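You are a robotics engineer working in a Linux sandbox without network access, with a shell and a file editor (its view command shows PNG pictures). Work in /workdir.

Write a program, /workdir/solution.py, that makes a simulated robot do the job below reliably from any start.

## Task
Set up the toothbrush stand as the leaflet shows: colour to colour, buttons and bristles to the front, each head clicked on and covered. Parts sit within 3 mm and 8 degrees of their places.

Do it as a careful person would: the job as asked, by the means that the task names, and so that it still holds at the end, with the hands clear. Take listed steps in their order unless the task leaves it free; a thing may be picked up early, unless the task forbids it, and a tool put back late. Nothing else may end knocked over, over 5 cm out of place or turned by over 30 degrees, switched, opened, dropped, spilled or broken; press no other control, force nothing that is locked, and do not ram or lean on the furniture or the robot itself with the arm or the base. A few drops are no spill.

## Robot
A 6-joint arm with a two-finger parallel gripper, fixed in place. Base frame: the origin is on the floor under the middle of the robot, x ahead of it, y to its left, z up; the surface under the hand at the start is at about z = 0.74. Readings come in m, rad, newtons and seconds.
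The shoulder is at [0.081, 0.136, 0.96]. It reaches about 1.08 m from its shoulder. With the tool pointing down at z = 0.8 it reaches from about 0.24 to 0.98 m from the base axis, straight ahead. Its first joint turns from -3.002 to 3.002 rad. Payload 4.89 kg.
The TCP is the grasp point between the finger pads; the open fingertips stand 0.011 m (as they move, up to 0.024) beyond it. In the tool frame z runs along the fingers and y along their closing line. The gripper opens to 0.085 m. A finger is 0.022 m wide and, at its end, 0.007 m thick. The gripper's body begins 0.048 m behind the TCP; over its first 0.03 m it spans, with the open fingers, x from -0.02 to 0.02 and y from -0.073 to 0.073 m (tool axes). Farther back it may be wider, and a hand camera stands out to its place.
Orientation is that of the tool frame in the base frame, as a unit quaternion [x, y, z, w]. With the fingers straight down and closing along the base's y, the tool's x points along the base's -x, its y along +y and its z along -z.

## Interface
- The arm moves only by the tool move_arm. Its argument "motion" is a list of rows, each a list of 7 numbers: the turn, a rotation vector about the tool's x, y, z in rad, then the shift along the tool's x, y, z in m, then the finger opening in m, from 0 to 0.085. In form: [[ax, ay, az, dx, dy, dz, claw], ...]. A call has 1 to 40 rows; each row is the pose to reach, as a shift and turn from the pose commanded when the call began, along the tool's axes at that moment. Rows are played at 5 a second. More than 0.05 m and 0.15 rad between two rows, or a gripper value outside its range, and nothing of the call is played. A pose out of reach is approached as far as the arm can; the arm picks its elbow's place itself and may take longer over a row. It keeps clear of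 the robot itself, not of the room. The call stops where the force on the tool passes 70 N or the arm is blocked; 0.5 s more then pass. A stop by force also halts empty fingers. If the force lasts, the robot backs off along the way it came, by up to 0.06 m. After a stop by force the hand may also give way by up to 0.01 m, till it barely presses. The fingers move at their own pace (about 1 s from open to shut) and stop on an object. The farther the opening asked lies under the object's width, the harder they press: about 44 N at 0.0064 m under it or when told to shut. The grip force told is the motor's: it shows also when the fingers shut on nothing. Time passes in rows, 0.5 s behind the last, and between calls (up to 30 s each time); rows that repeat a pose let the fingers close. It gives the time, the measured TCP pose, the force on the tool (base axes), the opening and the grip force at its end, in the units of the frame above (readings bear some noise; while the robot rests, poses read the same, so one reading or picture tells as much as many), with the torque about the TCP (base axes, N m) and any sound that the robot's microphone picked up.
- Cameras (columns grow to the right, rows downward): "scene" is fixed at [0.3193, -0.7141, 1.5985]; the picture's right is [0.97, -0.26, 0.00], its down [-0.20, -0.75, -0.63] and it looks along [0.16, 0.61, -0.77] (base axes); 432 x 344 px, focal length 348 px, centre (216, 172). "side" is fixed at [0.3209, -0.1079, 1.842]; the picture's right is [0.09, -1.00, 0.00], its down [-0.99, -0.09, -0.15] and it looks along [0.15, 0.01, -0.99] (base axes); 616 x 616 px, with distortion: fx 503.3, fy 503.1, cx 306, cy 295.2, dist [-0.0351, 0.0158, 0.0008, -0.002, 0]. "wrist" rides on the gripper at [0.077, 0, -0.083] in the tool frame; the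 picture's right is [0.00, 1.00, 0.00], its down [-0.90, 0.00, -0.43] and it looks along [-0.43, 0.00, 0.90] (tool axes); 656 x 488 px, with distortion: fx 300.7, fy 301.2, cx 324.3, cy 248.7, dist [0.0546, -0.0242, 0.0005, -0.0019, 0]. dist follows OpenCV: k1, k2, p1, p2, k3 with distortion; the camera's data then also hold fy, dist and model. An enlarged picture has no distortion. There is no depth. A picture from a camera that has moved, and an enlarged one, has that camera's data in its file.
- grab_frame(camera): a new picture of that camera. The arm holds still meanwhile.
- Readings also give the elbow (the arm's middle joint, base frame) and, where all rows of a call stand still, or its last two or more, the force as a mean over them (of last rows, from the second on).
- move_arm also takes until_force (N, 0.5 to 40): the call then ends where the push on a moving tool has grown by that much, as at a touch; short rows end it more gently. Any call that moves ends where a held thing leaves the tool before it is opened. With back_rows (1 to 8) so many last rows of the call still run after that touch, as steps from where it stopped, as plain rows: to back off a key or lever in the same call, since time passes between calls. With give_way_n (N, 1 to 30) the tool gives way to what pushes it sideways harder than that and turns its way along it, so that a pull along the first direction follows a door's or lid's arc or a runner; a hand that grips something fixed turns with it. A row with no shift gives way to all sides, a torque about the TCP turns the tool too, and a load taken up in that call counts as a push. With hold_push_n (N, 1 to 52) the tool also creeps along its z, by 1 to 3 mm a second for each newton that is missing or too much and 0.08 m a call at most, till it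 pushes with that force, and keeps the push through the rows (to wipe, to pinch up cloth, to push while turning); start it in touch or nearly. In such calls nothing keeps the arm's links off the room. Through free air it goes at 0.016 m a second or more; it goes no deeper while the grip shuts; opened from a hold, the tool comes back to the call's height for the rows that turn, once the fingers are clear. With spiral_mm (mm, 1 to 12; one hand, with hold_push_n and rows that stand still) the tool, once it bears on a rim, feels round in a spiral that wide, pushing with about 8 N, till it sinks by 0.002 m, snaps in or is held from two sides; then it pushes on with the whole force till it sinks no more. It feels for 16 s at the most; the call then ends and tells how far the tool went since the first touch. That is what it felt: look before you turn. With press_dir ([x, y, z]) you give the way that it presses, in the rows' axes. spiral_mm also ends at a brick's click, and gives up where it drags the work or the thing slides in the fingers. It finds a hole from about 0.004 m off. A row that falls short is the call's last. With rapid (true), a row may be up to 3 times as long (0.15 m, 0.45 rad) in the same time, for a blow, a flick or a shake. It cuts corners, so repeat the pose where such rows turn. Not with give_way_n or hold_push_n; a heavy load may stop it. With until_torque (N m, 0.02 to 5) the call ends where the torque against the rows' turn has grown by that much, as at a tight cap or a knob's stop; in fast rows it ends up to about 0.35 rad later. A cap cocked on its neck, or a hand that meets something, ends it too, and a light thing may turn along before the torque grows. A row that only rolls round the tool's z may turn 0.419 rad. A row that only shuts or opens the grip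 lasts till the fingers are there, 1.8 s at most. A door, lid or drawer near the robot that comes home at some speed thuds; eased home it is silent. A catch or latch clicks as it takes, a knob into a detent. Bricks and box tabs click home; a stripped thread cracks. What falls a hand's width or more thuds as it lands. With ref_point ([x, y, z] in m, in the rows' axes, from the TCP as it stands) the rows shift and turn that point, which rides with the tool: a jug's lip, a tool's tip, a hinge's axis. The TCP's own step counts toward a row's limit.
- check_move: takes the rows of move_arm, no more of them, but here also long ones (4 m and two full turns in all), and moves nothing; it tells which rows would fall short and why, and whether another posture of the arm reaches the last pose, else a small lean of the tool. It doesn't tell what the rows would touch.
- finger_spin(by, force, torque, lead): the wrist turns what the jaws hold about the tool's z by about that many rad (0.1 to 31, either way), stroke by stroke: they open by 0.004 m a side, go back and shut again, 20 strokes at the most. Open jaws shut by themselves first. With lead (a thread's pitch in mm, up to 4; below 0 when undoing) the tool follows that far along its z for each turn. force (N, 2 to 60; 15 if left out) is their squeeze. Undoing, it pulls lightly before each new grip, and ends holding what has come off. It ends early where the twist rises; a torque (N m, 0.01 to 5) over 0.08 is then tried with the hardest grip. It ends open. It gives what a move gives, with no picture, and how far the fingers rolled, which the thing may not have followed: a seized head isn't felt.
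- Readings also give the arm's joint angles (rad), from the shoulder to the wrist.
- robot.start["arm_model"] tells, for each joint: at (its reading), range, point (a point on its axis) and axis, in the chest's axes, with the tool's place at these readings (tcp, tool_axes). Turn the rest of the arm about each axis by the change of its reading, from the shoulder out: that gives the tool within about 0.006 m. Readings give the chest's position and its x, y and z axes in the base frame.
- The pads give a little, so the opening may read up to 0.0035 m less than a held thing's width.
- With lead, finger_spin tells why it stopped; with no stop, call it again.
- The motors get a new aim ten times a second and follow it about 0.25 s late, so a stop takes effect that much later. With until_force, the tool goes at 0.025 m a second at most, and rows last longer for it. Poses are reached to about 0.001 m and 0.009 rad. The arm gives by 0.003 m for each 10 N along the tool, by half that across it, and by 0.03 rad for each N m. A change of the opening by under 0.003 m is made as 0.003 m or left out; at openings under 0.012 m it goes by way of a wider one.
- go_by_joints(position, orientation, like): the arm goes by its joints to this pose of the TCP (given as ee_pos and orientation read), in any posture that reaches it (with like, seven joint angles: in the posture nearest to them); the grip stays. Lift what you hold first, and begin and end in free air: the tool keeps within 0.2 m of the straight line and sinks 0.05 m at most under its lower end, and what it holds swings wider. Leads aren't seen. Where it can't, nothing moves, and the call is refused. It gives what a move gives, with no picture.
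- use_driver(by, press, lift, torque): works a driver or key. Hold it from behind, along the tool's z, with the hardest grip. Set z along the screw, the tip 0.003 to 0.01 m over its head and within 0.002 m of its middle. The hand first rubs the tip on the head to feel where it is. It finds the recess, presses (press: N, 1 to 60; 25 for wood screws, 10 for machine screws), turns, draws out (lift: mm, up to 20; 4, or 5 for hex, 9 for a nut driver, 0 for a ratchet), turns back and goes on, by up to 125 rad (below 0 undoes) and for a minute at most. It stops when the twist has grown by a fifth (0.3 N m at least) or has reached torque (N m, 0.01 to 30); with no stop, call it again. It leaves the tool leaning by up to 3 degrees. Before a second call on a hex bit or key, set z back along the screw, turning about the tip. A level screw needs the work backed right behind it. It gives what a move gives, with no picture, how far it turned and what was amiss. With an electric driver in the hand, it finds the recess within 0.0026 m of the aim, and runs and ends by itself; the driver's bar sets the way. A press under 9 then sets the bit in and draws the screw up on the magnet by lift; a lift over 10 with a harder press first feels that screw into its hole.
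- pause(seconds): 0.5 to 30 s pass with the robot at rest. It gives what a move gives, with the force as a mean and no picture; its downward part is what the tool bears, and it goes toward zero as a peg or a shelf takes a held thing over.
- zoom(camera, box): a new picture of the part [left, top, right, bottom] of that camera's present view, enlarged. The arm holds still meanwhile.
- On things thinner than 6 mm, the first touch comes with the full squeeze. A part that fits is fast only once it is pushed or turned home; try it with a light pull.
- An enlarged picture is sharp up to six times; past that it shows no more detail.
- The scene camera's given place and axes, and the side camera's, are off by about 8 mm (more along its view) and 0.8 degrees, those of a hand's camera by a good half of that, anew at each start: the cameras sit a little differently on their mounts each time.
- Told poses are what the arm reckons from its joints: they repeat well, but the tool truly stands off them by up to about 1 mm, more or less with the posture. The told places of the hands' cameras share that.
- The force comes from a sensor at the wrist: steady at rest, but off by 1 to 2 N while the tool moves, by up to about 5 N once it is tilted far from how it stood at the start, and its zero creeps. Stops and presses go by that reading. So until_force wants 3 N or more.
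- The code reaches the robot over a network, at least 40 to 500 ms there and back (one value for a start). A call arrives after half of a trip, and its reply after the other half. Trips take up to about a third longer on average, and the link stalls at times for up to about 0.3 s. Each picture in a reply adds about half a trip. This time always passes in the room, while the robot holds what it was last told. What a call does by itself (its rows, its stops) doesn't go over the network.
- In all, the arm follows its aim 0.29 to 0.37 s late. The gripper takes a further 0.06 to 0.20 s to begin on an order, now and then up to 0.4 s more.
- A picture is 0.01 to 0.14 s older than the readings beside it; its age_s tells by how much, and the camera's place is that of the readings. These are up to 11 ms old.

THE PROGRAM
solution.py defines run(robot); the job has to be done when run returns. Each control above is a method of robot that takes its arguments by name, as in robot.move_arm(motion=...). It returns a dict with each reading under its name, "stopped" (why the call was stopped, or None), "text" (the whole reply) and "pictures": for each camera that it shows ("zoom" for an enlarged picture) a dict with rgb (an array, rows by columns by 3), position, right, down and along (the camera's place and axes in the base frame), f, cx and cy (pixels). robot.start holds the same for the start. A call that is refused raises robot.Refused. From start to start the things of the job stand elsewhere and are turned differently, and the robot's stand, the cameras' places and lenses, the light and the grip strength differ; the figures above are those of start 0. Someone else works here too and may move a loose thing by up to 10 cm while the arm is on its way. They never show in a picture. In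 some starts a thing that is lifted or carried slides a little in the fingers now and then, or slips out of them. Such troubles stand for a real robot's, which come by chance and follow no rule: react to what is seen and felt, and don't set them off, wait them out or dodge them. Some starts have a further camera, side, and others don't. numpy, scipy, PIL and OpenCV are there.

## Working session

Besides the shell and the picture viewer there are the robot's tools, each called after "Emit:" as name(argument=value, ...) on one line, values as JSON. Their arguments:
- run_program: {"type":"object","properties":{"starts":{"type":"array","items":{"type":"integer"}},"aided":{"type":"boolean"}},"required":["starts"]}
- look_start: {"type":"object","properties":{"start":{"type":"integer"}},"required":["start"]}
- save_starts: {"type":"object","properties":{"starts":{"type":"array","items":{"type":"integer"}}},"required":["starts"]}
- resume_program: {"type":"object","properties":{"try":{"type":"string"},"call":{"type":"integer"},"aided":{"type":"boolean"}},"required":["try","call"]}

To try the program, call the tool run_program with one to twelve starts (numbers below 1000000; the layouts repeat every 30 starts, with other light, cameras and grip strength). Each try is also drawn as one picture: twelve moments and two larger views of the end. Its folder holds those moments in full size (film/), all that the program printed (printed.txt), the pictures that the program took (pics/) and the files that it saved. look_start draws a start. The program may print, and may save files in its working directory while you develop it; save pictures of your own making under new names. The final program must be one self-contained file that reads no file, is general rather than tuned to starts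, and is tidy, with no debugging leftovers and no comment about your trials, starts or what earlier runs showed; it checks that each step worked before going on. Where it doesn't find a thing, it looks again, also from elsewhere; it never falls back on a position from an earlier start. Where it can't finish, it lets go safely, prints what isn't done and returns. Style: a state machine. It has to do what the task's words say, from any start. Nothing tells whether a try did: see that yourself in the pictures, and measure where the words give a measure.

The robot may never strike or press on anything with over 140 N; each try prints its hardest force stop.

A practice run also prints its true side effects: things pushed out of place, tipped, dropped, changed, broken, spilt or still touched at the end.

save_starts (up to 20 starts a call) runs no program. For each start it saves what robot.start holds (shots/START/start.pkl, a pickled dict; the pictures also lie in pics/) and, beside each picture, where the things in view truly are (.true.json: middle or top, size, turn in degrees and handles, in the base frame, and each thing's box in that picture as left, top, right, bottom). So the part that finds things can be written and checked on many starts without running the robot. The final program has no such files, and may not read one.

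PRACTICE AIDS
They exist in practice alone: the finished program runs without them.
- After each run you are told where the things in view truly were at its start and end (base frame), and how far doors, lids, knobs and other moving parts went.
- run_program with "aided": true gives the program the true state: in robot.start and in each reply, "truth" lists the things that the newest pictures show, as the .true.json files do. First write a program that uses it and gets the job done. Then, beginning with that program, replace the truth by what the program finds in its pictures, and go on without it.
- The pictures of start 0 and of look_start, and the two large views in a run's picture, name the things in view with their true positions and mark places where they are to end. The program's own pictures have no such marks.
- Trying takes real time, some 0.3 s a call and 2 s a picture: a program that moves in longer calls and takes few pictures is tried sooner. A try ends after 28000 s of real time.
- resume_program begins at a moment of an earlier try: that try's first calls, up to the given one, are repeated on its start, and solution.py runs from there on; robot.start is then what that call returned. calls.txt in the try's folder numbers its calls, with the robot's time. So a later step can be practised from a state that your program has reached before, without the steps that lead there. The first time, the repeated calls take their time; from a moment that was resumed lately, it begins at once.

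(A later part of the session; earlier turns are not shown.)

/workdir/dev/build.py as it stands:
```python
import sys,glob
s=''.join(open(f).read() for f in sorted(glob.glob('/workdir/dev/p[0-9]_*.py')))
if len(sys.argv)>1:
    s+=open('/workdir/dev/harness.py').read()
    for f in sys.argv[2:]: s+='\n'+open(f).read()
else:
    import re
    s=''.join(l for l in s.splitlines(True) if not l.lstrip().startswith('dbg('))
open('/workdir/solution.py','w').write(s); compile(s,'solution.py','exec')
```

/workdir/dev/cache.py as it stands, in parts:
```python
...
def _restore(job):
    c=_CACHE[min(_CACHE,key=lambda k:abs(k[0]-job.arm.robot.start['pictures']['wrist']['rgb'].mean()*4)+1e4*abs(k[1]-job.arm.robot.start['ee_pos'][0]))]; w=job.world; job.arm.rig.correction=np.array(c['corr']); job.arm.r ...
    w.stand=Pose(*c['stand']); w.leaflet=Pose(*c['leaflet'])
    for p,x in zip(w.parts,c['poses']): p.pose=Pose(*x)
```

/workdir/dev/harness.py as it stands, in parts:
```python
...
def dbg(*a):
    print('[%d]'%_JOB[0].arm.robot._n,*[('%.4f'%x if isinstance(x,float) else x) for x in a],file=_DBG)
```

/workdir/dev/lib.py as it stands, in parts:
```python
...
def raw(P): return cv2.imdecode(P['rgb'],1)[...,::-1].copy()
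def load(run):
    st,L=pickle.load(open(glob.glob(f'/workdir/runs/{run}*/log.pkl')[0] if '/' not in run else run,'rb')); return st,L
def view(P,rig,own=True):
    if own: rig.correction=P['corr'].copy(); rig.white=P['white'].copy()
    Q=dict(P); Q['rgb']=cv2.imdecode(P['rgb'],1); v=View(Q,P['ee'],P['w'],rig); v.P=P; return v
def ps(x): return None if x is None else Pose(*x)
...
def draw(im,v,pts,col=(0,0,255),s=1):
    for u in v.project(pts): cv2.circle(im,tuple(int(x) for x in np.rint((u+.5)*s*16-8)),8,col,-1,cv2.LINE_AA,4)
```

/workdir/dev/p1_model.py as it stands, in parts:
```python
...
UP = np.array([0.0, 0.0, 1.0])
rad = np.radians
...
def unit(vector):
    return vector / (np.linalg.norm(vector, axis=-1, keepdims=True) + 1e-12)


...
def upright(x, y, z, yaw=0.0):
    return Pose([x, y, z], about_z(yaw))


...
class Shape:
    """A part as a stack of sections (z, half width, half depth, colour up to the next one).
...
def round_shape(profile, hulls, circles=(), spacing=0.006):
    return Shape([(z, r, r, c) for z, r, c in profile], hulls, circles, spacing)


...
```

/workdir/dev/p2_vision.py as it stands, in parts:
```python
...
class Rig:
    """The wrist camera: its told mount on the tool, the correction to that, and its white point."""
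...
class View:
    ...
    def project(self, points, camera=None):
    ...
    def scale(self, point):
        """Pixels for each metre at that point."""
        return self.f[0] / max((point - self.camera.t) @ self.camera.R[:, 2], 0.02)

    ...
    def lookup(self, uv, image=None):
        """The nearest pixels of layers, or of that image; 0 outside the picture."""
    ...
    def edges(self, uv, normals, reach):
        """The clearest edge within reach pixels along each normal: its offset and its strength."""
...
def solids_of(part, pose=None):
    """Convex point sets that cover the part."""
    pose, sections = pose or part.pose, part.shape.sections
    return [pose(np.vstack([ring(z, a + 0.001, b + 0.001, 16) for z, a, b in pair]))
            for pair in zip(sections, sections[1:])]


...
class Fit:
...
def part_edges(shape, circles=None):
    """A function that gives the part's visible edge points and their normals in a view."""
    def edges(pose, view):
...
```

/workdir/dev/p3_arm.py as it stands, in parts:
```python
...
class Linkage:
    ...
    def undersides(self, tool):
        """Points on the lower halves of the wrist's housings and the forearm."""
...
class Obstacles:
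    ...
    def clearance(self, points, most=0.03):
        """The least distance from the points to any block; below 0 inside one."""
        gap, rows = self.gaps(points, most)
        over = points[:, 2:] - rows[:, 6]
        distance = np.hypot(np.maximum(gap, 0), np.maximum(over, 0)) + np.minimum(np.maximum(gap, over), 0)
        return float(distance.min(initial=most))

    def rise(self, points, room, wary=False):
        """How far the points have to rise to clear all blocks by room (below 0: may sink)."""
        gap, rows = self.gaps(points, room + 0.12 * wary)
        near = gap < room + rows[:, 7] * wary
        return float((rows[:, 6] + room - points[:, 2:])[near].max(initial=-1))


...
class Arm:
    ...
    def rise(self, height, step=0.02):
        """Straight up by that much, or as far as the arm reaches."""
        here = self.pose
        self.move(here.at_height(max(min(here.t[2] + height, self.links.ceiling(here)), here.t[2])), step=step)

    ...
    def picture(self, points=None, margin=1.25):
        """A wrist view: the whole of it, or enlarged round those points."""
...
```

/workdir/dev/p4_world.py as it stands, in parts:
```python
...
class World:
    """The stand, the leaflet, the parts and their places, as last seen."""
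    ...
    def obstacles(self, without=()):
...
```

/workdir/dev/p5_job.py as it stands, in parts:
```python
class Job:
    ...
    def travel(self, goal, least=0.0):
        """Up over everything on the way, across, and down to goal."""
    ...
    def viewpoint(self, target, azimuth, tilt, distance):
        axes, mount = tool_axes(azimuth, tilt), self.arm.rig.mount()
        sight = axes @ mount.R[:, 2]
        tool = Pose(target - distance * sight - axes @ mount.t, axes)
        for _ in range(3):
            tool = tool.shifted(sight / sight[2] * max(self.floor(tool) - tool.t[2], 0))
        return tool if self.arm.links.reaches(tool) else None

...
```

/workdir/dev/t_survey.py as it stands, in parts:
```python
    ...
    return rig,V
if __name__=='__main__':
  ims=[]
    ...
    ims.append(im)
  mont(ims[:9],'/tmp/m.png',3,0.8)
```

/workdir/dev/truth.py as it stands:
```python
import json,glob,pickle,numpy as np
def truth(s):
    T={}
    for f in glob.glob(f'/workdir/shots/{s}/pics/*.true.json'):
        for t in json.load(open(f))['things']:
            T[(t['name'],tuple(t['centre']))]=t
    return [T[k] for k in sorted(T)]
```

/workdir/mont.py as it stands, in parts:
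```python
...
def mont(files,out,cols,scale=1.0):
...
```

```bash
cd /workdir && cut -c1-170 runs/011_start14/dbg.txt | sed 's/  */ /g'
```

```text
[1] ===== cup 0.0119 330 0 90
[3] fit [0.7754 0.0541 0.7396] 0.5942 186 moved [-1.8694 -0.8602 0. ]
[9] down z 0.0677 F [-0.5 -0.2 0.3] T [ 0.01 -0.07 0.01] w 0.0712 g 0.1 
[11] shut 0.0545 z 0.0677 F [-0.2 0.2 0.5] T [-0.03 -0.04 0.01] w 0.0552 g 1.9 
[12] again z 0.0677 F [-0.5 0.2 0.4] T [-0.02 -0.08 0.01] w 0.0552 g 2.2 
[14] shut 0.0535 z 0.0678 F [-0.6 0.2 0.4] T [-0.03 -0.06 0.01] w 0.0552 g 4.4 
[15] again z 0.0678 F [-0.3 -0.2 0.7] T [ 0.01 -0.04 0.01] w 0.0552 g 3.2 
[17] shut 0.0525 z 0.0680 F [-0.6 0. 0.7] T [-0.03 -0.07 0.01] w 0.0552 g 16.8 
[18] again z 0.0680 F [-0.7 -0.2 0.7] T [ 0.01 -0.08 0.01] w 0.0552 g 17.1 
[20] shut 0.0515 z 0.0682 F [-0.5 0. 0.7] T [-0.01 -0.05 0.01] w 0.0552 g 17.9 
[21] again z 0.0682 F [-0.6 -0.1 0.8] T [-0.01 -0.06 0.02] w 0.0552 g 17.7 
[23] lift z 0.0716 F [-0.6 -0.1 -0.8] T [ 0.01 -0.09 0. ] w 0.0552 g 18.0 
[24] lift z 0.0756 F [-0.5 -0.2 -0.1] T [ 0.02 -0.06 0.01] w 0.0552 g 17.9 
[25] lift z 0.1056 F [-0.4 0. -1. ] T [-0.02 -0.05 -0.01] w 0.0552 g 18.3 
[30] over z 0.1044 F [-0.1 -0.2 0.3] T [0.03 0. 0. ] w 0.0552 g 17.7 
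[31] inhand [-0.1123 0.9889 -0.2676] 0.6999 0.6894 162
[32] in (err 7.4) z 0.0816 F [-0.2 -0.4 0. ] T [-0.04 0.02 0. ] w 0.0552 g 17.7 stopped in row 14: the force on the tool changed by as much 
[33] open z 0.0817 F [-0.2 0.2 0.1] T [-0.04 -0.02 0.01] w 0.0720 g 0.1 
[35] after [0.2331 0.133 1.4661] 0.1062 0.8045 251
[35] ===== floss 0.0059 315 0 120
[37] fit [ 0.6611 -0.3637 0.7396] 0.8640 108 moved [0.7705 0.5018 0. ]
[42] down z 0.0489 F [-0.4 0.1 -0.1] T [-0.02 -0.06 0. ] w 0.0480 g 0.0 
[44] shut 0.0350 z 0.0488 F [-0.5 -0.2 0.1] T [ 0.02 -0.08 -0.01] w 0.0355 g 2.6 
[45] again z 0.0488 F [-0.3 -0.1 0. ] T [ 0. -0.05 0. ] w 0.0355 g 2.6 
[47] shut 0.0340 z 0.0489 F [-0.1 0.2 -0.1] T [-0.05 -0.02 0. ] w 0.0355 g 16.2 
[48] again z 0.0489 F [-0.3 -0.2 0.1] T [ 0. -0.04 0. ] w 0.0355 g 16.2 
[50] shut 0.0320 z 0.0490 F [-0.2 -0.1 0. ] T [ 0.01 -0.02 0. ] w 0.0355 g 18.9 
[51] again z 0.0490 F [-0.6 0.3 0.1] T [-0.06 -0.09 0. ] w 0.0355 g 18.8 
[53] lift z 0.0534 F [-0.2 0. -0.2] T [ 0.01 -0.04 -0.01] w 0.0355 g 18.6 
[54] lift z 0.0571 F [-0.3 -0.4 -0.2] T [ 0.05 -0.05 0. ] w 0.0355 g 18.2 
[55] lift z 0.0876 F [-0.8 -0.1 -0.7] T [ 0. -0.1 -0.01] w 0.0355 g 18.7 
[60] over z 0.0844 F [0. 0.3 0.3] T [-0.03 0. 0. ] w 0.0355 g 18.5 
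[61] inhand [ 1.0631 -0.0826 -1.6293] 1.2229 0.8000 80
[62] in (err 1.9) z 0.0569 F [-0.2 0.2 0.4] T [-0.02 -0.08 0.01] w 0.0355 g 19.3 stopped in row 17: the force on the tool changed by as much 
[63] open z 0.0570 F [-0.4 0.2 0.1] T [-0.03 -0.05 0.01] w 0.0475 g 0.1 
[65] after [0.9084 0.0643 1.486 ] 0.9430 0.7419 92
[65] ===== tube 0.0118 180 0 180
[67] fit [0.6719 0.1088 0.7396] 0.2190 30 moved [ 0.454 -3.1095 0. ]
[73] down z 0.1006 F [-0.7 0. 0.1] T [ 0.01 -0.1 0. ] w 0.0307 g 0.0 
[75] shut 0.0135 z 0.1005 F [-0.7 -0.3 0.3] T [ 0.06 -0.08 0. ] w 0.0163 g 17.1 
[76] again z 0.1005 F [-0.3 -0.1 0.1] T [ 0.02 -0.02 -0.01] w 0.0163 g 16.7 
[78] shut 0.0125 z 0.1005 F [-0.2 -0.2 -0.2] T [ 0.05 -0.01 0.01] w 0.0163 g 21.9 
[79] again z 0.1005 F [-0.6 -0.5 0.2] T [ 0.08 -0.08 -0.01] w 0.0163 g 21.3 
[81] shut 0.0105 z 0.1004 F [-0.8 -0.2 0.2] T [ 0.05 -0.11 -0.01] w 0.0161 g 29.3 
[82] again z 0.1004 F [-0.6 -0.3 -0.1] T [ 0.05 -0.07 0. ] w 0.0161 g 29.4 
[84] lift z 0.1040 F [-0.3 -0.3 -1. ] T [ 0.04 -0.04 -0.01] w 0.0161 g 30.0 
[85] lift z 0.1083 F [-0.1 0.1 -0.6] T [-0.01 -0.01 -0.01] w 0.0161 g 29.5 
[86] lift z 0.1384 F [ 0. 0.1 -1.1] T [-0.02 -0.02 -0.02] w 0.0161 g 29.8 
[91] over z 0.1370 F [-0.4 -0.1 -0.8] T [ 0.02 -0.07 0. ] w 0.0161 g 30.0 
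[92] inhand [-0.8249 0.0416 -1.3405] 1.2054 0.3712 49
[93] in (err 22.1) z 0.1285 F [-0.1 -0.5 0.7] T [0.04 0.02 0.01] w 0.0161 g 30.1 stopped in row 7: the force on the tool changed by as much a 
[94] open z 0.1285 F [-0.1 -0.2 0.2] T [ 0.03 -0.03 0. ] w 0.0312 g 0.0 
[96] after [0.2637 4.0544 1.119 ] 0.2879 0.3043 35
[96] ===== red handle 0.0120 60 0 0
[98] fit [ 0.5517 -0.0172 0.7396] 0.8138 118 moved [ 0.0512 -0.3931 0. ]
[104] down z 0.1241 F [-0.3 -0.2 0.2] T [ 0.02 -0.06 0. ] w 0.0379 g 0.1 
[106] shut 0.0270 z 0.1230 F [-0.8 0. -0.3] T [-0.02 -0.12 -0.01] w 0.0281 g 3.3 
[107] again z 0.1230 F [-0.5 0. 0. ] T [-0.01 -0.08 0. ] w 0.0281 g 3.3 
[109] shut 0.0250 z 0.1231 F [-0.8 0.5 -0.4] T [ 0.01 -0.17 -0.01] w 0.0281 g 18.2 
[110] again z 0.1231 F [-0.7 0.5 -0.2] T [ 0.04 -0.15 -0.01] w 0.0281 g 18.4 
[112] shut 0.0230 z 0.1232 F [-1. -0.2 -0.1] T [ 0. -0.14 -0.01] w 0.0276 g 23.6 
[113] again z 0.1232 F [-0.9 -0.3 -0.5] T [ 0.02 -0.12 -0.01] w 0.0276 g 23.1 
[115] lift z 0.1270 F [-0.5 -0.2 -1.5] T [ 0.03 -0.08 -0.01] w 0.0276 g 24.0 
[116] lift z 0.1318 F [-0.4 0.1 -1.4] T [-0.02 -0.05 -0.02] w 0.0276 g 24.1 
[117] lift z 0.1613 F [ 0. 0.1 -1.6] T [-0.03 -0.01 -0.04] w 0.0276 g 23.6 
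[120] over z 0.1593 F [-0.5 -0.1 -0.6] T [ 0.01 -0.08 0. ] w 0.0276 g 24.0 
[121] inhand [ 0.2653 -0.6576 -0.3397] 0.8944 0.7801 110
[122] in (err 1.8) z 0.1310 F [0. 0.4 0.5] T [-0.07 -0.11 0.02] w 0.0276 g 23.9 stopped in row 18: the force on the tool changed by as much 
[123] open z 0.1310 F [-0.4 0.5 0.1] T [-0.09 -0.07 0.03] w 0.0379 g 0.1 
[125] after [ 1.3799 -1.3621 1.8464] 0.7073 0.7105 108
[125] ===== red head 0.0100 90 0 0
[127] fit [ 0.7915 -0.4344 0.7496] 0.7436 29 moved [0.4836 0.9303 0. ]
[133] down z 0.0776 F [-0.3 -0.6 0.3] T [ 0.07 -0.05 -0.01] w 0.0208 g 0.0 
[135] shut 0.0085 z 0.0777 F [-0.2 -0.5 0.3] T [ 0.07 -0.06 0. ] w 0.0108 g 26.1 
[136] again z 0.0777 F [ 0. -0.5 0.1] T [ 0.06 -0.02 0. ] w 0.0108 g 26.0 
[138] shut 0.0030 z 0.0776 F [-0.2 -0.6 0. ] T [ 0.07 -0.06 -0.01] w 0.0108 g 30.1 
[139] again z 0.0776 F [-0.3 -0.5 0. ] T [ 0.07 -0.06 0. ] w 0.0108 g 30.4 
[141] lift z 0.0815 F [-0.1 -0.1 -0.3] T [ 0. -0.03 -0.01] w 0.0108 g 30.4 
[142] lift z 0.0854 F [-0.1 -0.4 0.2] T [ 0.05 -0.02 -0.02] w 0.0108 g 30.5 
[143] lift z 0.1157 F [-0.1 0.2 0.1] T [-0.01 -0.01 -0.02] w 0.0108 g 30.0 
[148] over z 0.2407 F [-0.7 -0.1 0.2] T [ 0.02 -0.13 0. ] w 0.0108 g 30.5 
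[149] inhand [-0.4239 0.0916 0.0919] 1.5374 0.9524 40
[150] in (err 16.0) z 0.2264 F [-0.7 -0.2 1.3] T [ 0.01 -0.08 -0.01] w 0.0108 g 30.6 stopped in row 11: the force on the tool changed by as much 
[151] in (err 15.7) z 0.2261 F [-0.2 -0.5 1.7] T [ 0.07 -0.01 0.01] w 0.0108 g 30.6 stopped in row 3: the force on the tool changed by as much a 
[152] in (err 15.7) z 0.2261 F [ 0.2 -0.1 1.9] T [0.05 0.06 0. ] w 0.0108 g 30.1 stopped in row 3: the force on the tool changed by as much a 
[153] in (err 15.6) z 0.2260 F [-0.1 -0.1 1.4] T [ 0.06 -0.02 0.01] w 0.0108 g 30.0 stopped in row 4: the force on the tool changed by as much a 
[154] in (err 15.6) z 0.2260 F [-0.3 0.2 1.2] T [ 0. -0.02 -0.01] w 0.0108 g 30.7 stopped in row 3: the force on the tool changed by as much a 
[155] in (err 15.6) z 0.2260 F [-0.5 0.3 1.1] T [ 0. -0.07 -0.01] w 0.0108 g 30.5 stopped in row 3: the force on the tool changed by as much a 
[156] in (err 15.6) z 0.2260 F [-0.5 -0.1 1.5] T [ 0.03 -0.05 -0.01] w 0.0108 g 30.9 stopped in row 3: the force on the tool changed by as much a 
[157] in (err 15.6) z 0.2260 F [-0.8 -0.5 1.6] T [ 0.1 -0.09 -0.01] w 0.0108 g 30.4 stopped in row 3: the force on the tool changed by as much a 
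[158] in (err 15.8) z 0.2262 F [-0.1 -0.3 1.9] T [ 0.02 0.02 -0.01] w 0.0108 g 30.2 stopped in row 4: the force on the tool changed by as much a 
[159] in (err 15.5) z 0.2259 F [ 0. -0.2 1.9] T [ 0.01 0.02 -0.01] w 0.0108 g 30.3 stopped in row 3: the force on the tool changed by as much a 
[160] in (err 15.6) z 0.2260 F [-0.2 -0.6 1.2] T [ 0.09 -0.01 -0.01] w 0.0108 g 31.0 stopped in row 4: the force on the tool changed by as much a 
[161] in (err 15.6) z 0.2260 F [-0.5 -0.6 1.4] T [ 0.07 -0.04 -0.02] w 0.0108 g 30.4 stopped in row 3: the force on the tool changed by as much a 
[162] back z 0.2285 F [-0.5 -0.2 -0.1] T [ 0.01 -0.08 -0.01] w 0.0108 g 30.2 
[163] back z 0.2318 F [-0.3 -0.3 -0.2] T [ 0.05 -0.05 -0.03] w 0.0108 g 30.6 
[164] open z 0.2318 F [-0.3 -0.1 -0.3] T [ 0.02 -0.06 -0.02] w 0.0204 g 0.1 
[166] after [ 3.2095 -0.3282 2.9844] 1.5187 0.5750 23
[166] ===== cover 0.0064 315 0 120
[168] fit [ 0.698 -0.4967 0.7396] 0.9886 87 moved [0.8828 0.8809 0. ]
[174] down z 0.0293 F [-0.3 0.1 0.2] T [-0.02 -0.06 0.01] w 0.0376 g 0.0 
[176] shut 0.0240 z 0.0292 F [-0.3 0. -0.1] T [-0.01 -0.07 0. ] w 0.0252 g 5.7 
[177] again z 0.0292 F [ 0.1 -0.1 0.5] T [0.01 0. 0.01] w 0.0252 g 5.6 
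[179] shut 0.0230 z 0.0293 F [-0.1 0.3 0.2] T [-0.05 -0.04 0. ] w 0.0252 g 17.0 
[180] again z 0.0293 F [-0.4 0.1 0.6] T [-0.02 -0.07 -0.01] w 0.0252 g 17.3 
[182] shut 0.0220 z 0.0293 F [-0.2 0. 0.3] T [ 0. -0.04 0. ] w 0.0252 g 17.4 
[183] again z 0.0293 F [-0.1 0. 0.4] T [ 0. -0.04 0. ] w 0.0252 g 17.4 
[185] lift z 0.0329 F [-0.8 0. -0.1] T [-0.01 -0.13 -0.02] w 0.0252 g 17.4 
[186] lift z 0.0367 F [-0.4 -0.2 0.2] T [ 0.02 -0.07 -0.03] w 0.0252 g 17.5 
[187] lift z 0.0673 F [-0.2 -0.5 -0.1] T [ 0.05 -0.04 -0.02] w 0.0252 g 17.8 
[192] over z 0.2521 F [ 0.4 0.1 12.4] T [ 0.22 -0.06 0. ] w 0.0248 g 17.3 
[193] inhand [-0.291 -0.2886 -0.2485] 0.4329 0.3800 19
[194] in (err 39.2) z 0.2523 F [ 0. -0.2 2.7] T [ 0.07 -0.04 -0.02] w 0.0248 g 17.0 stopped in row 3: the force on the tool changed by as much a 
[195] in (err 39.5) z 0.2526 F [-0.5 -0.2 2.4] T [ 0.09 -0.1 -0.02] w 0.0248 g 16.8 stopped in row 3: the force on the tool changed by as much a 
[196] in (err 39.8) z 0.2529 F [ 0.2 -0.4 2.4] T [ 0.1 0. -0.01] w 0.0248 g 17.1 stopped in row 3: the force on the tool changed by as much a 
[197] in (err 39.9) z 0.2530 F [-0.6 -0.5 1.7] T [ 0.12 -0.1 0. ] w 0.0248 g 17.0 stopped in row 4: the force on the tool changed by as much a 
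[198] in (err 40.0) z 0.2531 F [ 0.1 -0.6 1.7] T [ 0.12 -0.01 0. ] w 0.0248 g 17.0 stopped in row 3: the force on the tool changed by as much a 
[199] in (err 40.0) z 0.2531 F [-0.1 0.1 2. ] T [ 0.02 -0.04 -0.01] w 0.0248 g 17.0 stopped in row 3: the force on the tool changed by as much a 
[200] in (err 40.1) z 0.2532 F [-0.2 -0.2 1.5] T [ 0.06 -0.07 -0.01] w 0.0248 g 17.2 stopped in row 3: the force on the tool changed by as much a 
[201] in (err 40.1) z 0.2532 F [-0.2 -0.2 2.2] T [ 0.06 -0.05 -0.02] w 0.0248 g 17.1 stopped in row 3: the force on the tool changed by as much a 
[202] in (err 40.1) z 0.2532 F [-0.1 -0.5 1.7] T [ 0.11 -0.05 -0.01] w 0.0248 g 17.0 stopped in row 4: the force on the tool changed by as much a 
[203] in (err 40.3) z 0.2534 F [-0.1 -0.5 1.9] T [ 0.11 -0.05 -0.01] w 0.0248 g 17.1 stopped in row 3: the force on the tool changed by as much a 
[204] in (err 40.2) z 0.2533 F [-0.3 -0.3 2.5] T [ 0.1 -0.07 -0.01] w 0.0248 g 17.0 stopped in row 4: the force on the tool changed by as much a 
[205] in (err 40.2) z 0.2533 F [-0.3 0.1 2.5] T [ 0.05 -0.08 0.01] w 0.0248 g 17.3 stopped in row 4: the force on the tool changed by as much a 
[206] open z 0.2528 F [-0.5 0. 1.4] T [ 0.04 -0.1 0. ] w 0.0372 g 0.1 
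[208] after [-2.1128 1.4538 0.1811] 0.4182 0.2791 24
```

```bash
cd /workdir/dev && cat > ov.py <<'EOF'
from lib import *
def overlay(v,parts=None,fit=True):
    P=v.P; im=raw(P); W=World()
    for k,(p,x) in enumerate(zip(W.parts,P['poses'])):
        if k==P['part']:
            pose=v.tool@ps(P['held']) if P['held'] is not None else ps(x)
            if pose is not None: pts,_=part_edges(p.shape)(pose,v); draw(im,v,pose(pts))
    cv2.putText(im,'%d %s'%(P['call'],P['tag'][:24]),(4,18),0,.6,(0,0,0),2); return im
if __name__=='__main__':
    st,L=load(sys.argv[1]); rig=Rig(st); calls=[int(x) for x in sys.argv[4:]]
    mont([overlay(view(P,rig)) for P in L if P['call'] in calls],'/tmp/m.png',int(sys.argv[2]),float(sys.argv[3]))
EOF
python3 - <<'EOF'
from lib import *
st,L=load('011_start14'); print([(P['call'],round(P['f'])) for P in L])
EOF
python3 ov.py 011_start14 3 0.8 3 31 67 83 92 96 127 149 166
```

```text
[(3, 964), (22, 633), (31, 611), (35, 1012), (37, 1375), (52, 946), (61, 836), (65, 1433), (67, 1022), (83, 568), (92, 536), (96, 1055), (98, 1434), (114, 697), (121, 641), (125, 1159), (127, 1657), (140, 1055), (149, 826), (166, 1657), (168, 1647), (184, 1238), (193, 916), (208, 1657)]
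```

View /tmp/m.png

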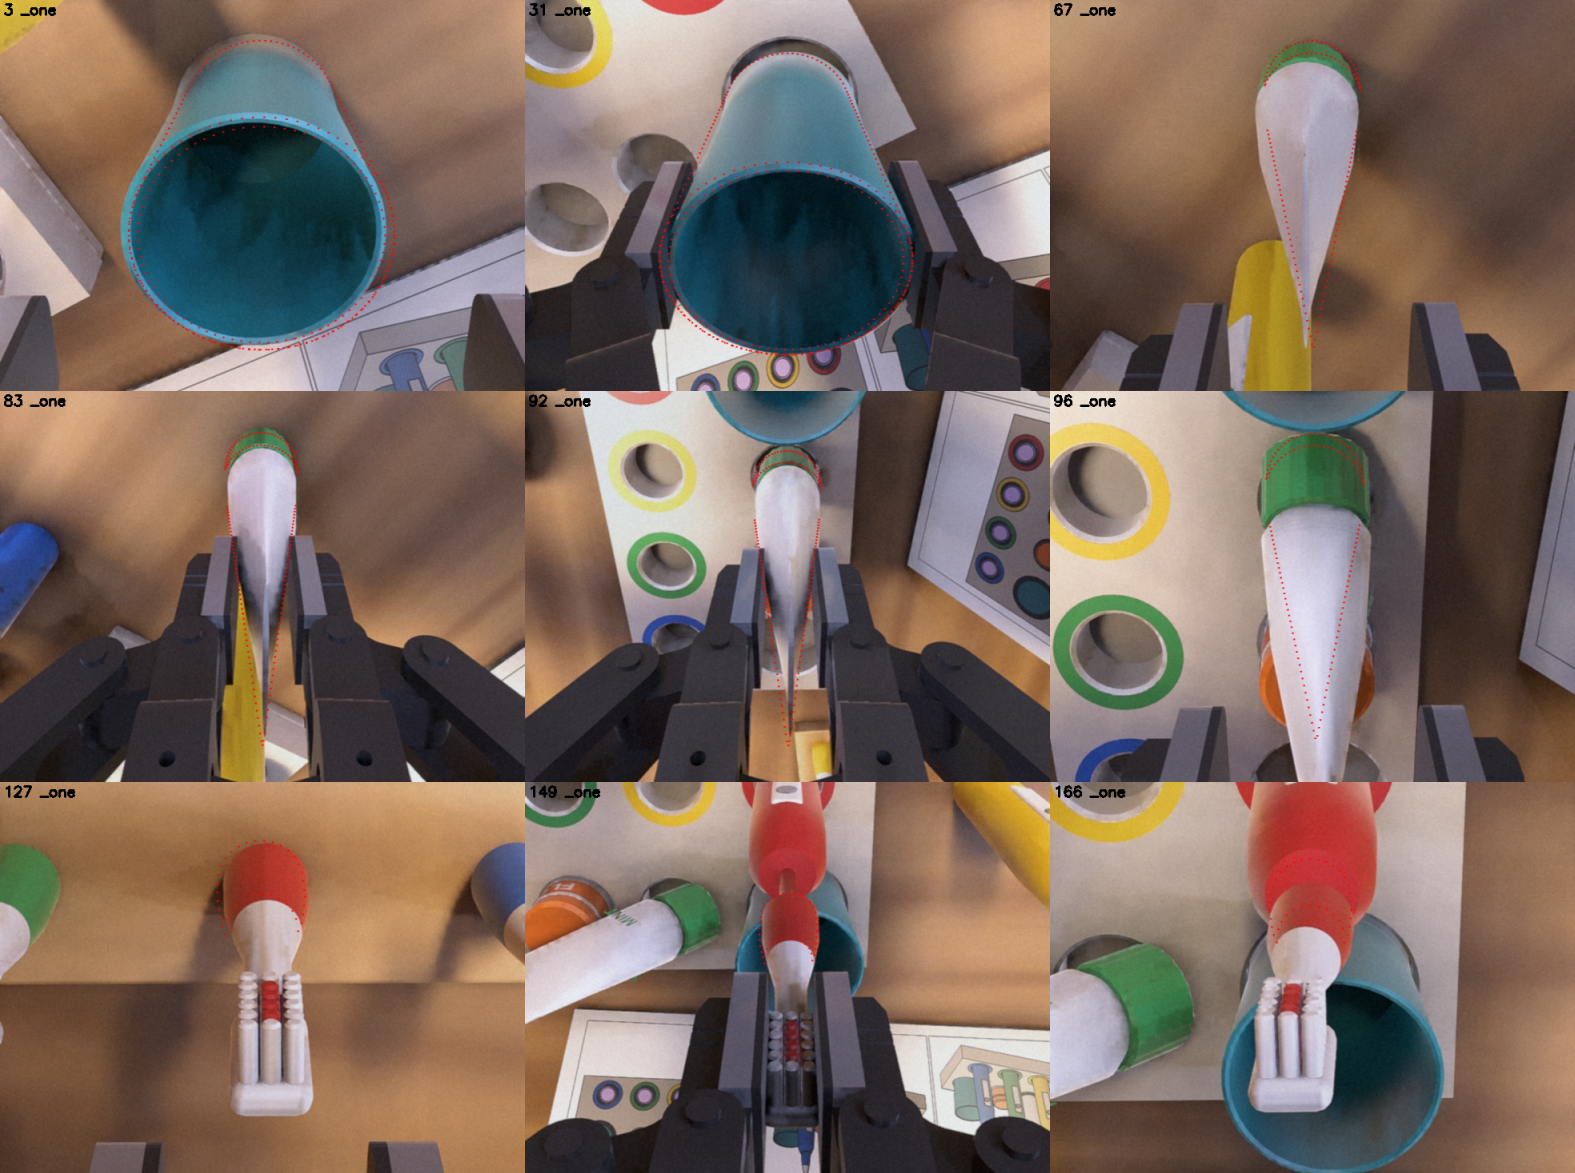

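```bash
cd /workdir && cat > dev/x2.py <<'EOF'
def _run(robot):
    job=Job(robot); _restore(job); w=job.world; arm=job.arm
    for p in w.parts:
        if p.kind=='tube': p.pose=upright(*p.pose.t,rad(126))
    def near(kind,xy): return min((p for p in w.parts if p.kind==kind),key=lambda p:np.linalg.norm(p.pose.t[:2]-xy))
    for part,azs in ((near('tube',(0,0)),(36,-54,-10,126)),(near('handle',(.755,.22)),(-13,-70,60)),(near('cup',(.592,-.094)),(-30,-100,20)),(near('cover',(.545,-.278)),(-20,-100,40)),(near('floss',(0,0)),(-40,-110,20)),(near('head',(.785,-.346)),(5,-85,-40,-130))):
        job.part=part
        for az in azs:
            for tilt in (45,35,25,10):
                tool=job.viewpoint(part.pose(part.shape.middle),rad(az),rad(tilt),0.22)
                if tool is not None and np.linalg.norm(tool.t-part.pose.t)<.3 and w.obstacles().clearance(arm.links.undersides(tool))>.025:
                    job.travel(tool); arm.picture(np.vstack(solids_of(part)),1.4); dbg(part.name,az,tilt); break
    arm.rise(.1)
EOF
python3 dev/build.py debug dev/cache.py dev/x2.py
```

```text
(no output)
```

Emit:
run_program(starts=[14])

```text
start 14: the program ran to its end; ended at 97 s after 46 calls; force stops 0; side effects: none; picture: runs/012_start14/film.png
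truly, at the start (base frame, m): toothbrush stand middle [0.727, -0.137, 0.754], turned -90.0 degrees; red toothbrush handle middle [0.551, -0.017, 0.818], turned -76.0 degrees; head cover middle [0.545, -0.278, 0.756], turned -106.0 degrees; yellow toothbrush handle middle [0.701, 0.045, 0.818], turned -102.0 degrees; head cover middle [0.597, -0.361, 0.756], turned 134.0 degrees; green toothbrush handle middle [0.755, 0.22, 0.818], turned -103.0 degrees; head cover middle [0.646, -0.433, 0.756], turned -63.0 degrees; blue toothbrush handle middle [0.603, 0.006, 0.818], turned -86.0 degrees; head cover middle [0.698, -0.496, 0.756], turned 153.0 degrees; rinse cup middle [0.775, 0.054, 0.779], turned -177.0 degrees; toothpaste tube middle [0.669, 0.111, 0.8], turned 126.0 degrees; floss pot middle [0.661, -0.363, 0.764], turned 6.0 degrees; rinse cup middle [0.592, -0.094, 0.779], turned 31.0 degrees; red brush head middle [0.792, -0.434, 0.786], turned -85.0 degrees; yellow brush head middle [0.785, -0.346, 0.786], turned -85.0 degrees; green brush head middle [0.796, -0.478, 0.786], turned -85.0 degrees
truly, at the end (base frame, m): toothbrush stand middle [0.727, -0.137, 0.754], turned -90.0 degrees; red toothbrush handle middle [0.551, -0.017, 0.818], turned -76.0 degrees; head cover middle [0.545, -0.278, 0.756], turned -106.0 degrees; yellow toothbrush handle middle [0.701, 0.045, 0.818], turned -102.0 degrees; head cover middle [0.597, -0.361, 0.756], turned 134.0 degrees; green toothbrush handle middle [0.755, 0.22, 0.818], turned -103.0 degrees; head cover middle [0.646, -0.433, 0.756], turned -63.0 degrees; blue toothbrush handle middle [0.603, 0.006, 0.818], turned -86.0 degrees; head cover middle [0.698, -0.496, 0.756], turned 153.0 degrees; rinse cup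 middle [0.775, 0.054, 0.779], turned -177.0 degrees; toothpaste tube middle [0.669, 0.111, 0.8], turned 126.0 degrees; floss pot middle [0.661, -0.363, 0.764], turned 6.0 degrees; rinse cup middle [0.592, -0.094, 0.779], turned 31.0 degrees; red brush head middle [0.792, -0.434, 0.786], turned -85.0 degrees; yellow brush head middle [0.785, -0.346, 0.786], turned -85.0 degrees; green brush head middle [0.796, -0.478, 0.786], turned -85.0 degrees
pictures 20 real 55 s
```

```bash
cd /workdir/dev && cat ../runs/012_start14/dbg.txt | tr '\n' ';' && cat > rect.py <<'EOF'
from lib import *
def rectify(v,pose,w,h,res=6,lo=-.006):
    d=unit((v.camera.t-pose.t)*[1,1,0]); side=np.cross(UP,d)
    U,Z=np.meshgrid(np.arange(-w,w,1e-3/res),np.arange(h,lo,-1e-3/res))
    uv=v.project(pose.t+U[...,None]*side+Z[...,None]*UP).astype(np.float32)
    im=cv2.remap(raw(v.P),uv[...,0],uv[...,1],cv2.INTER_CUBIC); g=im.copy()
    for x in np.arange(-40,41,10): c=int(round((x*1e-3+w)*1e3*res)); cv2.line(g,(c,0),(c,9999),(0,0,0),1)
    for z in np.arange(0,200,10): r=int(round((h-z*1e-3)*1e3*res)); cv2.line(g,(0,r),(9999,r),(0,0,0),1); cv2.putText(im,str(z),(0,r),0,.4,(0,0,255),1); cv2.putText(g,str(z),(0,r),0,.4,(0,0,255),1)
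    return cv2.addWeighted(im,.7,g,.3,0)
if __name__=='__main__':
    st,L=load('012_start14'); rig=Rig(st); V=[view(P,rig) for P in L]; W=World()
    ims=[]
    for k,w,h in ((6,.032,.135),):
        vs=[v for v in V if v.P['part']==k]; pose=upright(.669,.111,.7396)
        ims+=[rectify(v,pose,w,h,6) for v in vs]
    mont(ims,'/tmp/m.png',4,1)
EOF
python3 rect.py
```

```text
[3] tube 36 35;[5] tube -54 35;[7] tube -10 35;[10] tube 126 35;[13] green handle -13 35;[15] green handle -70 35;[18] green handle 60 35;[20] cup -30 25;[22] cup -100 35;[24] cup 20 35;[26] cover -20 25;[28] cover -100 25;[31] cover 40 45;[33] floss -40 35;[35] floss -110 35;[38] floss 20 45;[40] yellow head 5 45;[42] yellow head -85 35;[44] yellow head -40 35;[46] yellow head -130 10;
```

View /tmp/m.png

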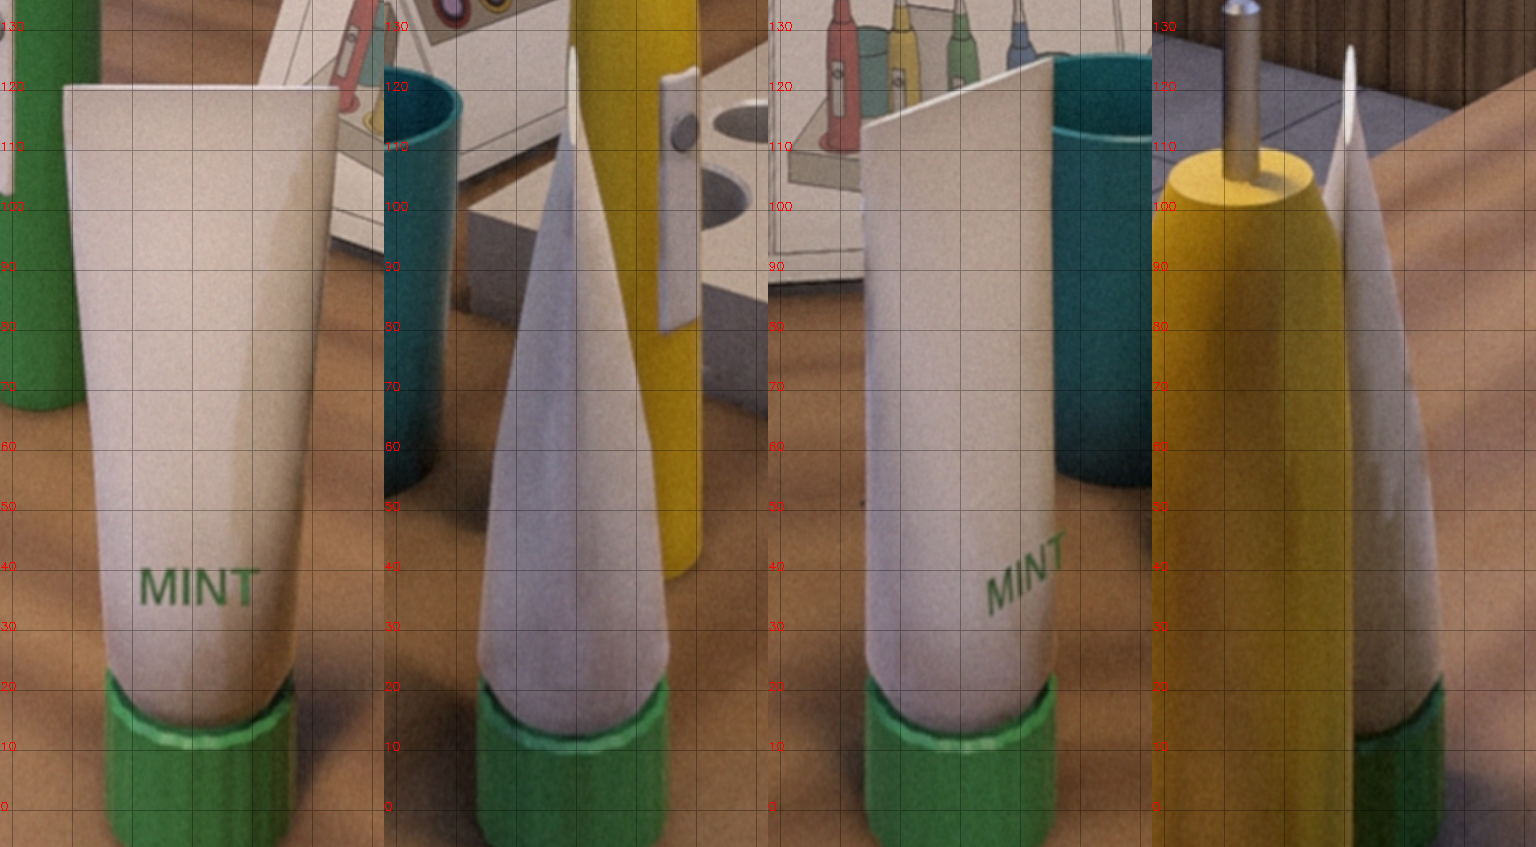

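```bash
cd /workdir/dev && python3 - <<'EOF'
from rect import *
st,L=load('012_start14'); rig=Rig(st); V=[view(P,rig) for P in L]; W=World()
ims=[]
vs=[v for v in V if W.parts[v.P['part']].kind=='head']; ims+=[rectify(v,upright(.785,-.346,.7496),.018,.080,9) for v in vs[:3]]
vs=[v for v in V if W.parts[v.P['part']].kind=='cover']; a=[rectify(v,upright(.545,-.278,.7396),.018,.037,9) for v in vs[1:]]
ims.append(np.vstack(a))
vs=[v for v in V if W.parts[v.P['part']].kind=='floss']; ims+=[rectify(v,upright(.661,-.3637,.7396),.022,.064,9,-.012) for v in vs[2:]]
h=max(i.shape[0] for i in ims); cv2.imwrite('/tmp/m.png',np.hstack([np.pad(i,((0,h-i.shape[0]),(0,0),(0,0))) for i in ims]))
EOF
```

```text
(no output)
```

View /tmp/m.png

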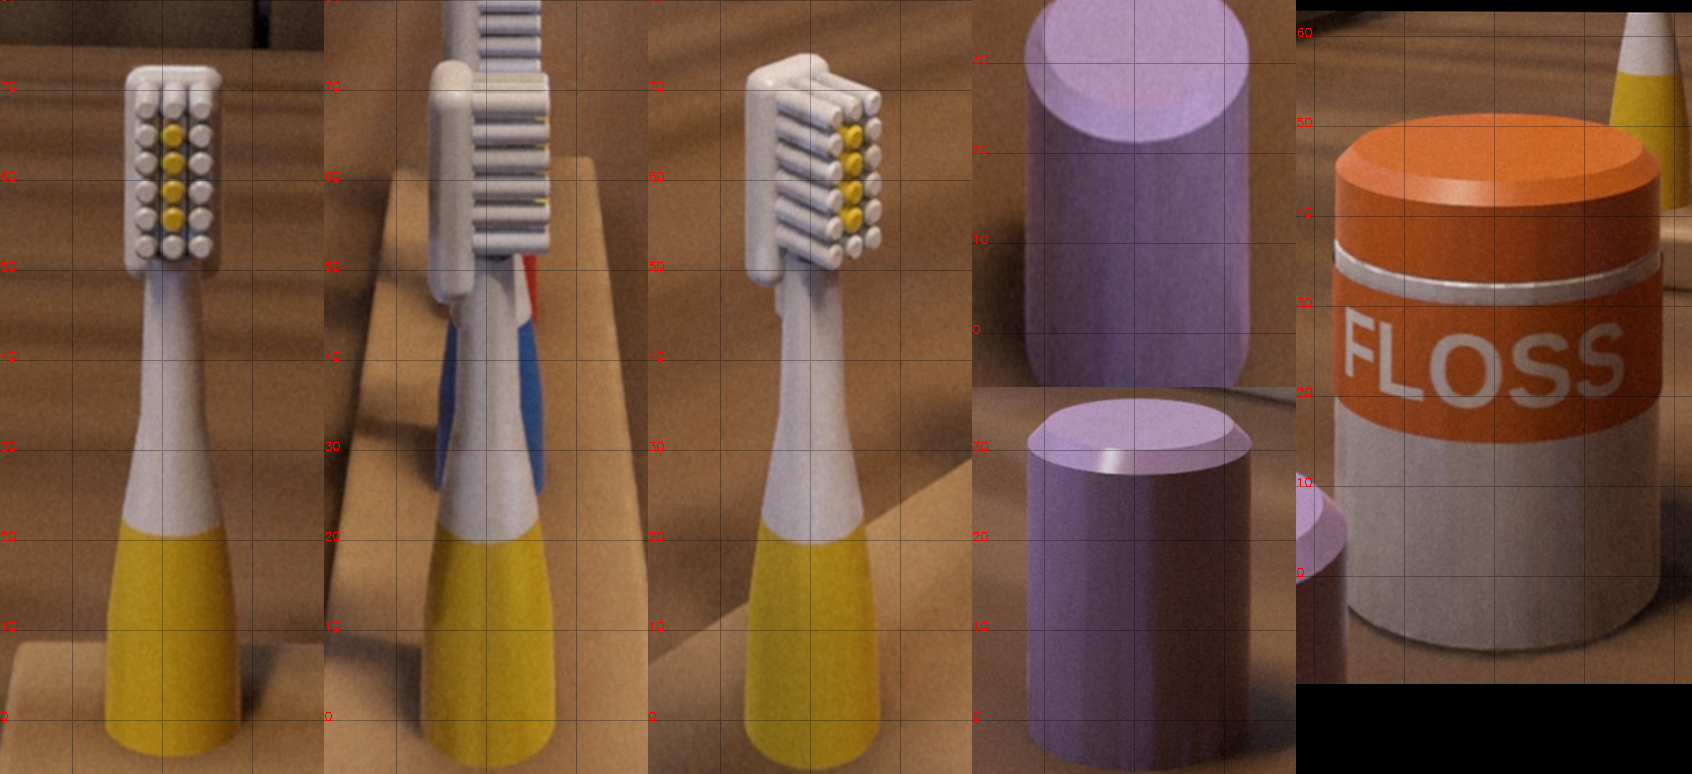

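```bash
cd /workdir/dev && cat > fit_shapes.py <<'EOF'
from lib import *
from scipy.spatial import cKDTree
st,L=load('012_start14'); rig=Rig(st); V=[view(P,rig) for P in L]; W=World(); m=1e-3
def fit(name,make,p0,xy,z,yaw=0,skip=()):
    vs=[v for v in V if W.parts[v.P['part']].kind==name]; vs=[v for i,v in enumerate(vs) if i not in skip]; keys=list(p0); x=np.array([0,0,0]+[p0[k] for k in keys],float); x0=x.copy()
    def model(x,v,sp=None):
        sh=make(**dict(zip(keys,x[3:]*m))); pose=upright(xy[0]+x[0]*m,xy[1]+x[1]*m,z,rad(yaw+x[2])); p,n=part_edges(sh)(pose,v); return v.project(pose(p)),n
    for reach in (1.5,1,.6,.5):
        E=[]
        for v in vs:
            uv,n=model(x,v); sc=v.scale(np.r_[xy,z+.03])*m; ok=v.lookup(uv)[:,-1]>0; uv,n=uv[ok],n[ok]; o,s=v.edges(uv,n,reach*sc); E.append(((uv+n*o[:,None])[s>4],sc))
        def res(x):
            r=[]
            for v,(e,sc) in zip(vs,E):
                uv,n=model(x,v); k=cKDTree(uv).query(e)[1]; r.append(((e-uv[k])*n[k]).sum(1)/sc)
            return np.r_[np.concatenate(r),(x-x0)*.05]
        x=least_squares(res,x,loss='cauchy',f_scale=.12,diff_step=None,jac=lambda x:np.array([(res(x+d)-res(x-d))/.1 for d in np.eye(len(x))*.05]).T,max_nfev=12).x
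    r=res(x); print(name,'xy',x[:3].round(2),{k:round(float(a),2) for k,a in zip(keys,x[3:])},'med',np.median(abs(r)).round(3),len(r))
    ims=[]
    for v in vs:
        im=raw(v.P); uv,n=model(x,v)
        for u in uv: cv2.circle(im,tuple(int(a) for a in np.rint(u*16)),10,(0,0,255),-1,cv2.LINE_AA,4)
        ims.append(im)
    return ims
T=.7396; I=[]
I+=fit('cup',lambda r0,r1,h,ri:round_shape([(0,r0,'teal'),(h,r1,'teal')],[(0,1,(0,1))],[(h,r1,True),(h,ri,True)]),dict(r0=23,r1=27.6,h=78,ri=26),(.592,-.094),T)[:2]
I+=fit('tube',lambda rc,hc,zs,rs,zm,am,bm,h,at,bt:Shape([(0,rc,rc,'green'),(hc,rc,rc,None),(zs,rs,rs,'white'),(zm,am,bm,'white'),(h,at,bt,None)],[(0,1,(0,hc-.001)),(2,4,(zs+.002,1))],[(hc,rc,False)]),dict(rc=15.7,hc=20,zs=25,rs=15.7,zm=60,am=18.5,bm=13,h=120,at=23,bt=.8),(.669,.111),T,126,(3,))[:2]
I+=fit('handle',lambda r,z1,z2,r2,h,r3:round_shape([(0,r-.001,None),(.0015,r,'red'),(z1,r,'red'),(z2,r2,'red'),(h,r3,'red')],[(0,4,(0,1))],[(h,r3,True)]),dict(r=14,z1=100,z2=125,r2=12.5,h=135,r3=9),(.755,.22),T)[:2]
I+=fit('cover',lambda r,z1,h,r2:round_shape([(0,r,'purple'),(z1,r,None),(h,r2,'purple')],[(0,2,(0,1))],[(z1,r,False),(h,r2,True)]),dict(r=12.5,z1=31,h=33,r2=10.5),(.545,-.278),T)[:1]
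I+=fit('floss',lambda r,z0,z1,h,r2:round_shape([(0,r,'white'),(z1,r,None),(h,r2,'orange')],[(0,2,(0,1))],[(z0,r,False),(h,r2,True)]),dict(r=18,z0=20,z1=46,h=48,r2=16),(.661,-.3637),T)[:1]
I+=fit('head',lambda r0,z1,r1,z2,r2,z3,r3,r4:round_shape([(0,r0,'red'),(z1,r1,'red'),(z2,r2,'white'),(z3,r3,'white'),(.05,r4,None)],[(0,2,(0,z2-.0005)),(2,3,(z2+.001,z3-.001)),(3,4,(z3+.001,.046))],[(z2,r2,False)]),dict(r0=7.5,z1=12,r1=7.1,z2=22,r2=5.6,z3=34,r3=3.7,r4=3.1),(.785,-.346),T+.01,0,(1,))[:1]
mont(I,'/tmp/m.png',3,.7)
EOF
python3 fit_shapes.py
```

```text
cup xy [ 0.28 -0.12  3.7 ] {'r0': 22.68, 'r1': 27.79, 'h': 78.05, 'ri': 25.81} med 0.22 751
tube xy [ 1.01 -0.4  -0.78] {'rc': 15.68, 'hc': 20.28, 'zs': 30.52, 'rs': 15.62, 'zm': 57.49, 'am': 17.62, 'bm': 13.36, 'h': 119.82, 'at': 22.91, 'bt': -0.36} med 0.124 595
handle xy [ 0.64 -0.19  5.81] {'r': 13.78, 'z1': 78.12, 'z2': 120.65, 'r2': 13.09, 'h': 134.79, 'r3': 8.52} med 0.26 563
cover xy [  0.01  -0.56 -10.53] {'r': 12.38, 'z1': 31.12, 'h': 33.15, 'r2': 10.38} med 0.062 401
floss xy [-0.06 -0.14 -0.52] {'r': 18.01, 'z0': 21.6, 'z1': 45.68, 'h': 47.76, 'r2': 15.99} med 0.087 605
head xy [ 0.02 -0.79 -1.08] {'r0': 7.32, 'z1': 10.75, 'r1': 7.38, 'z2': 22.67, 'r2': 5.26, 'z3': 33.78, 'r3': 3.27, 'r4': 2.73} med 0.147 204
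```

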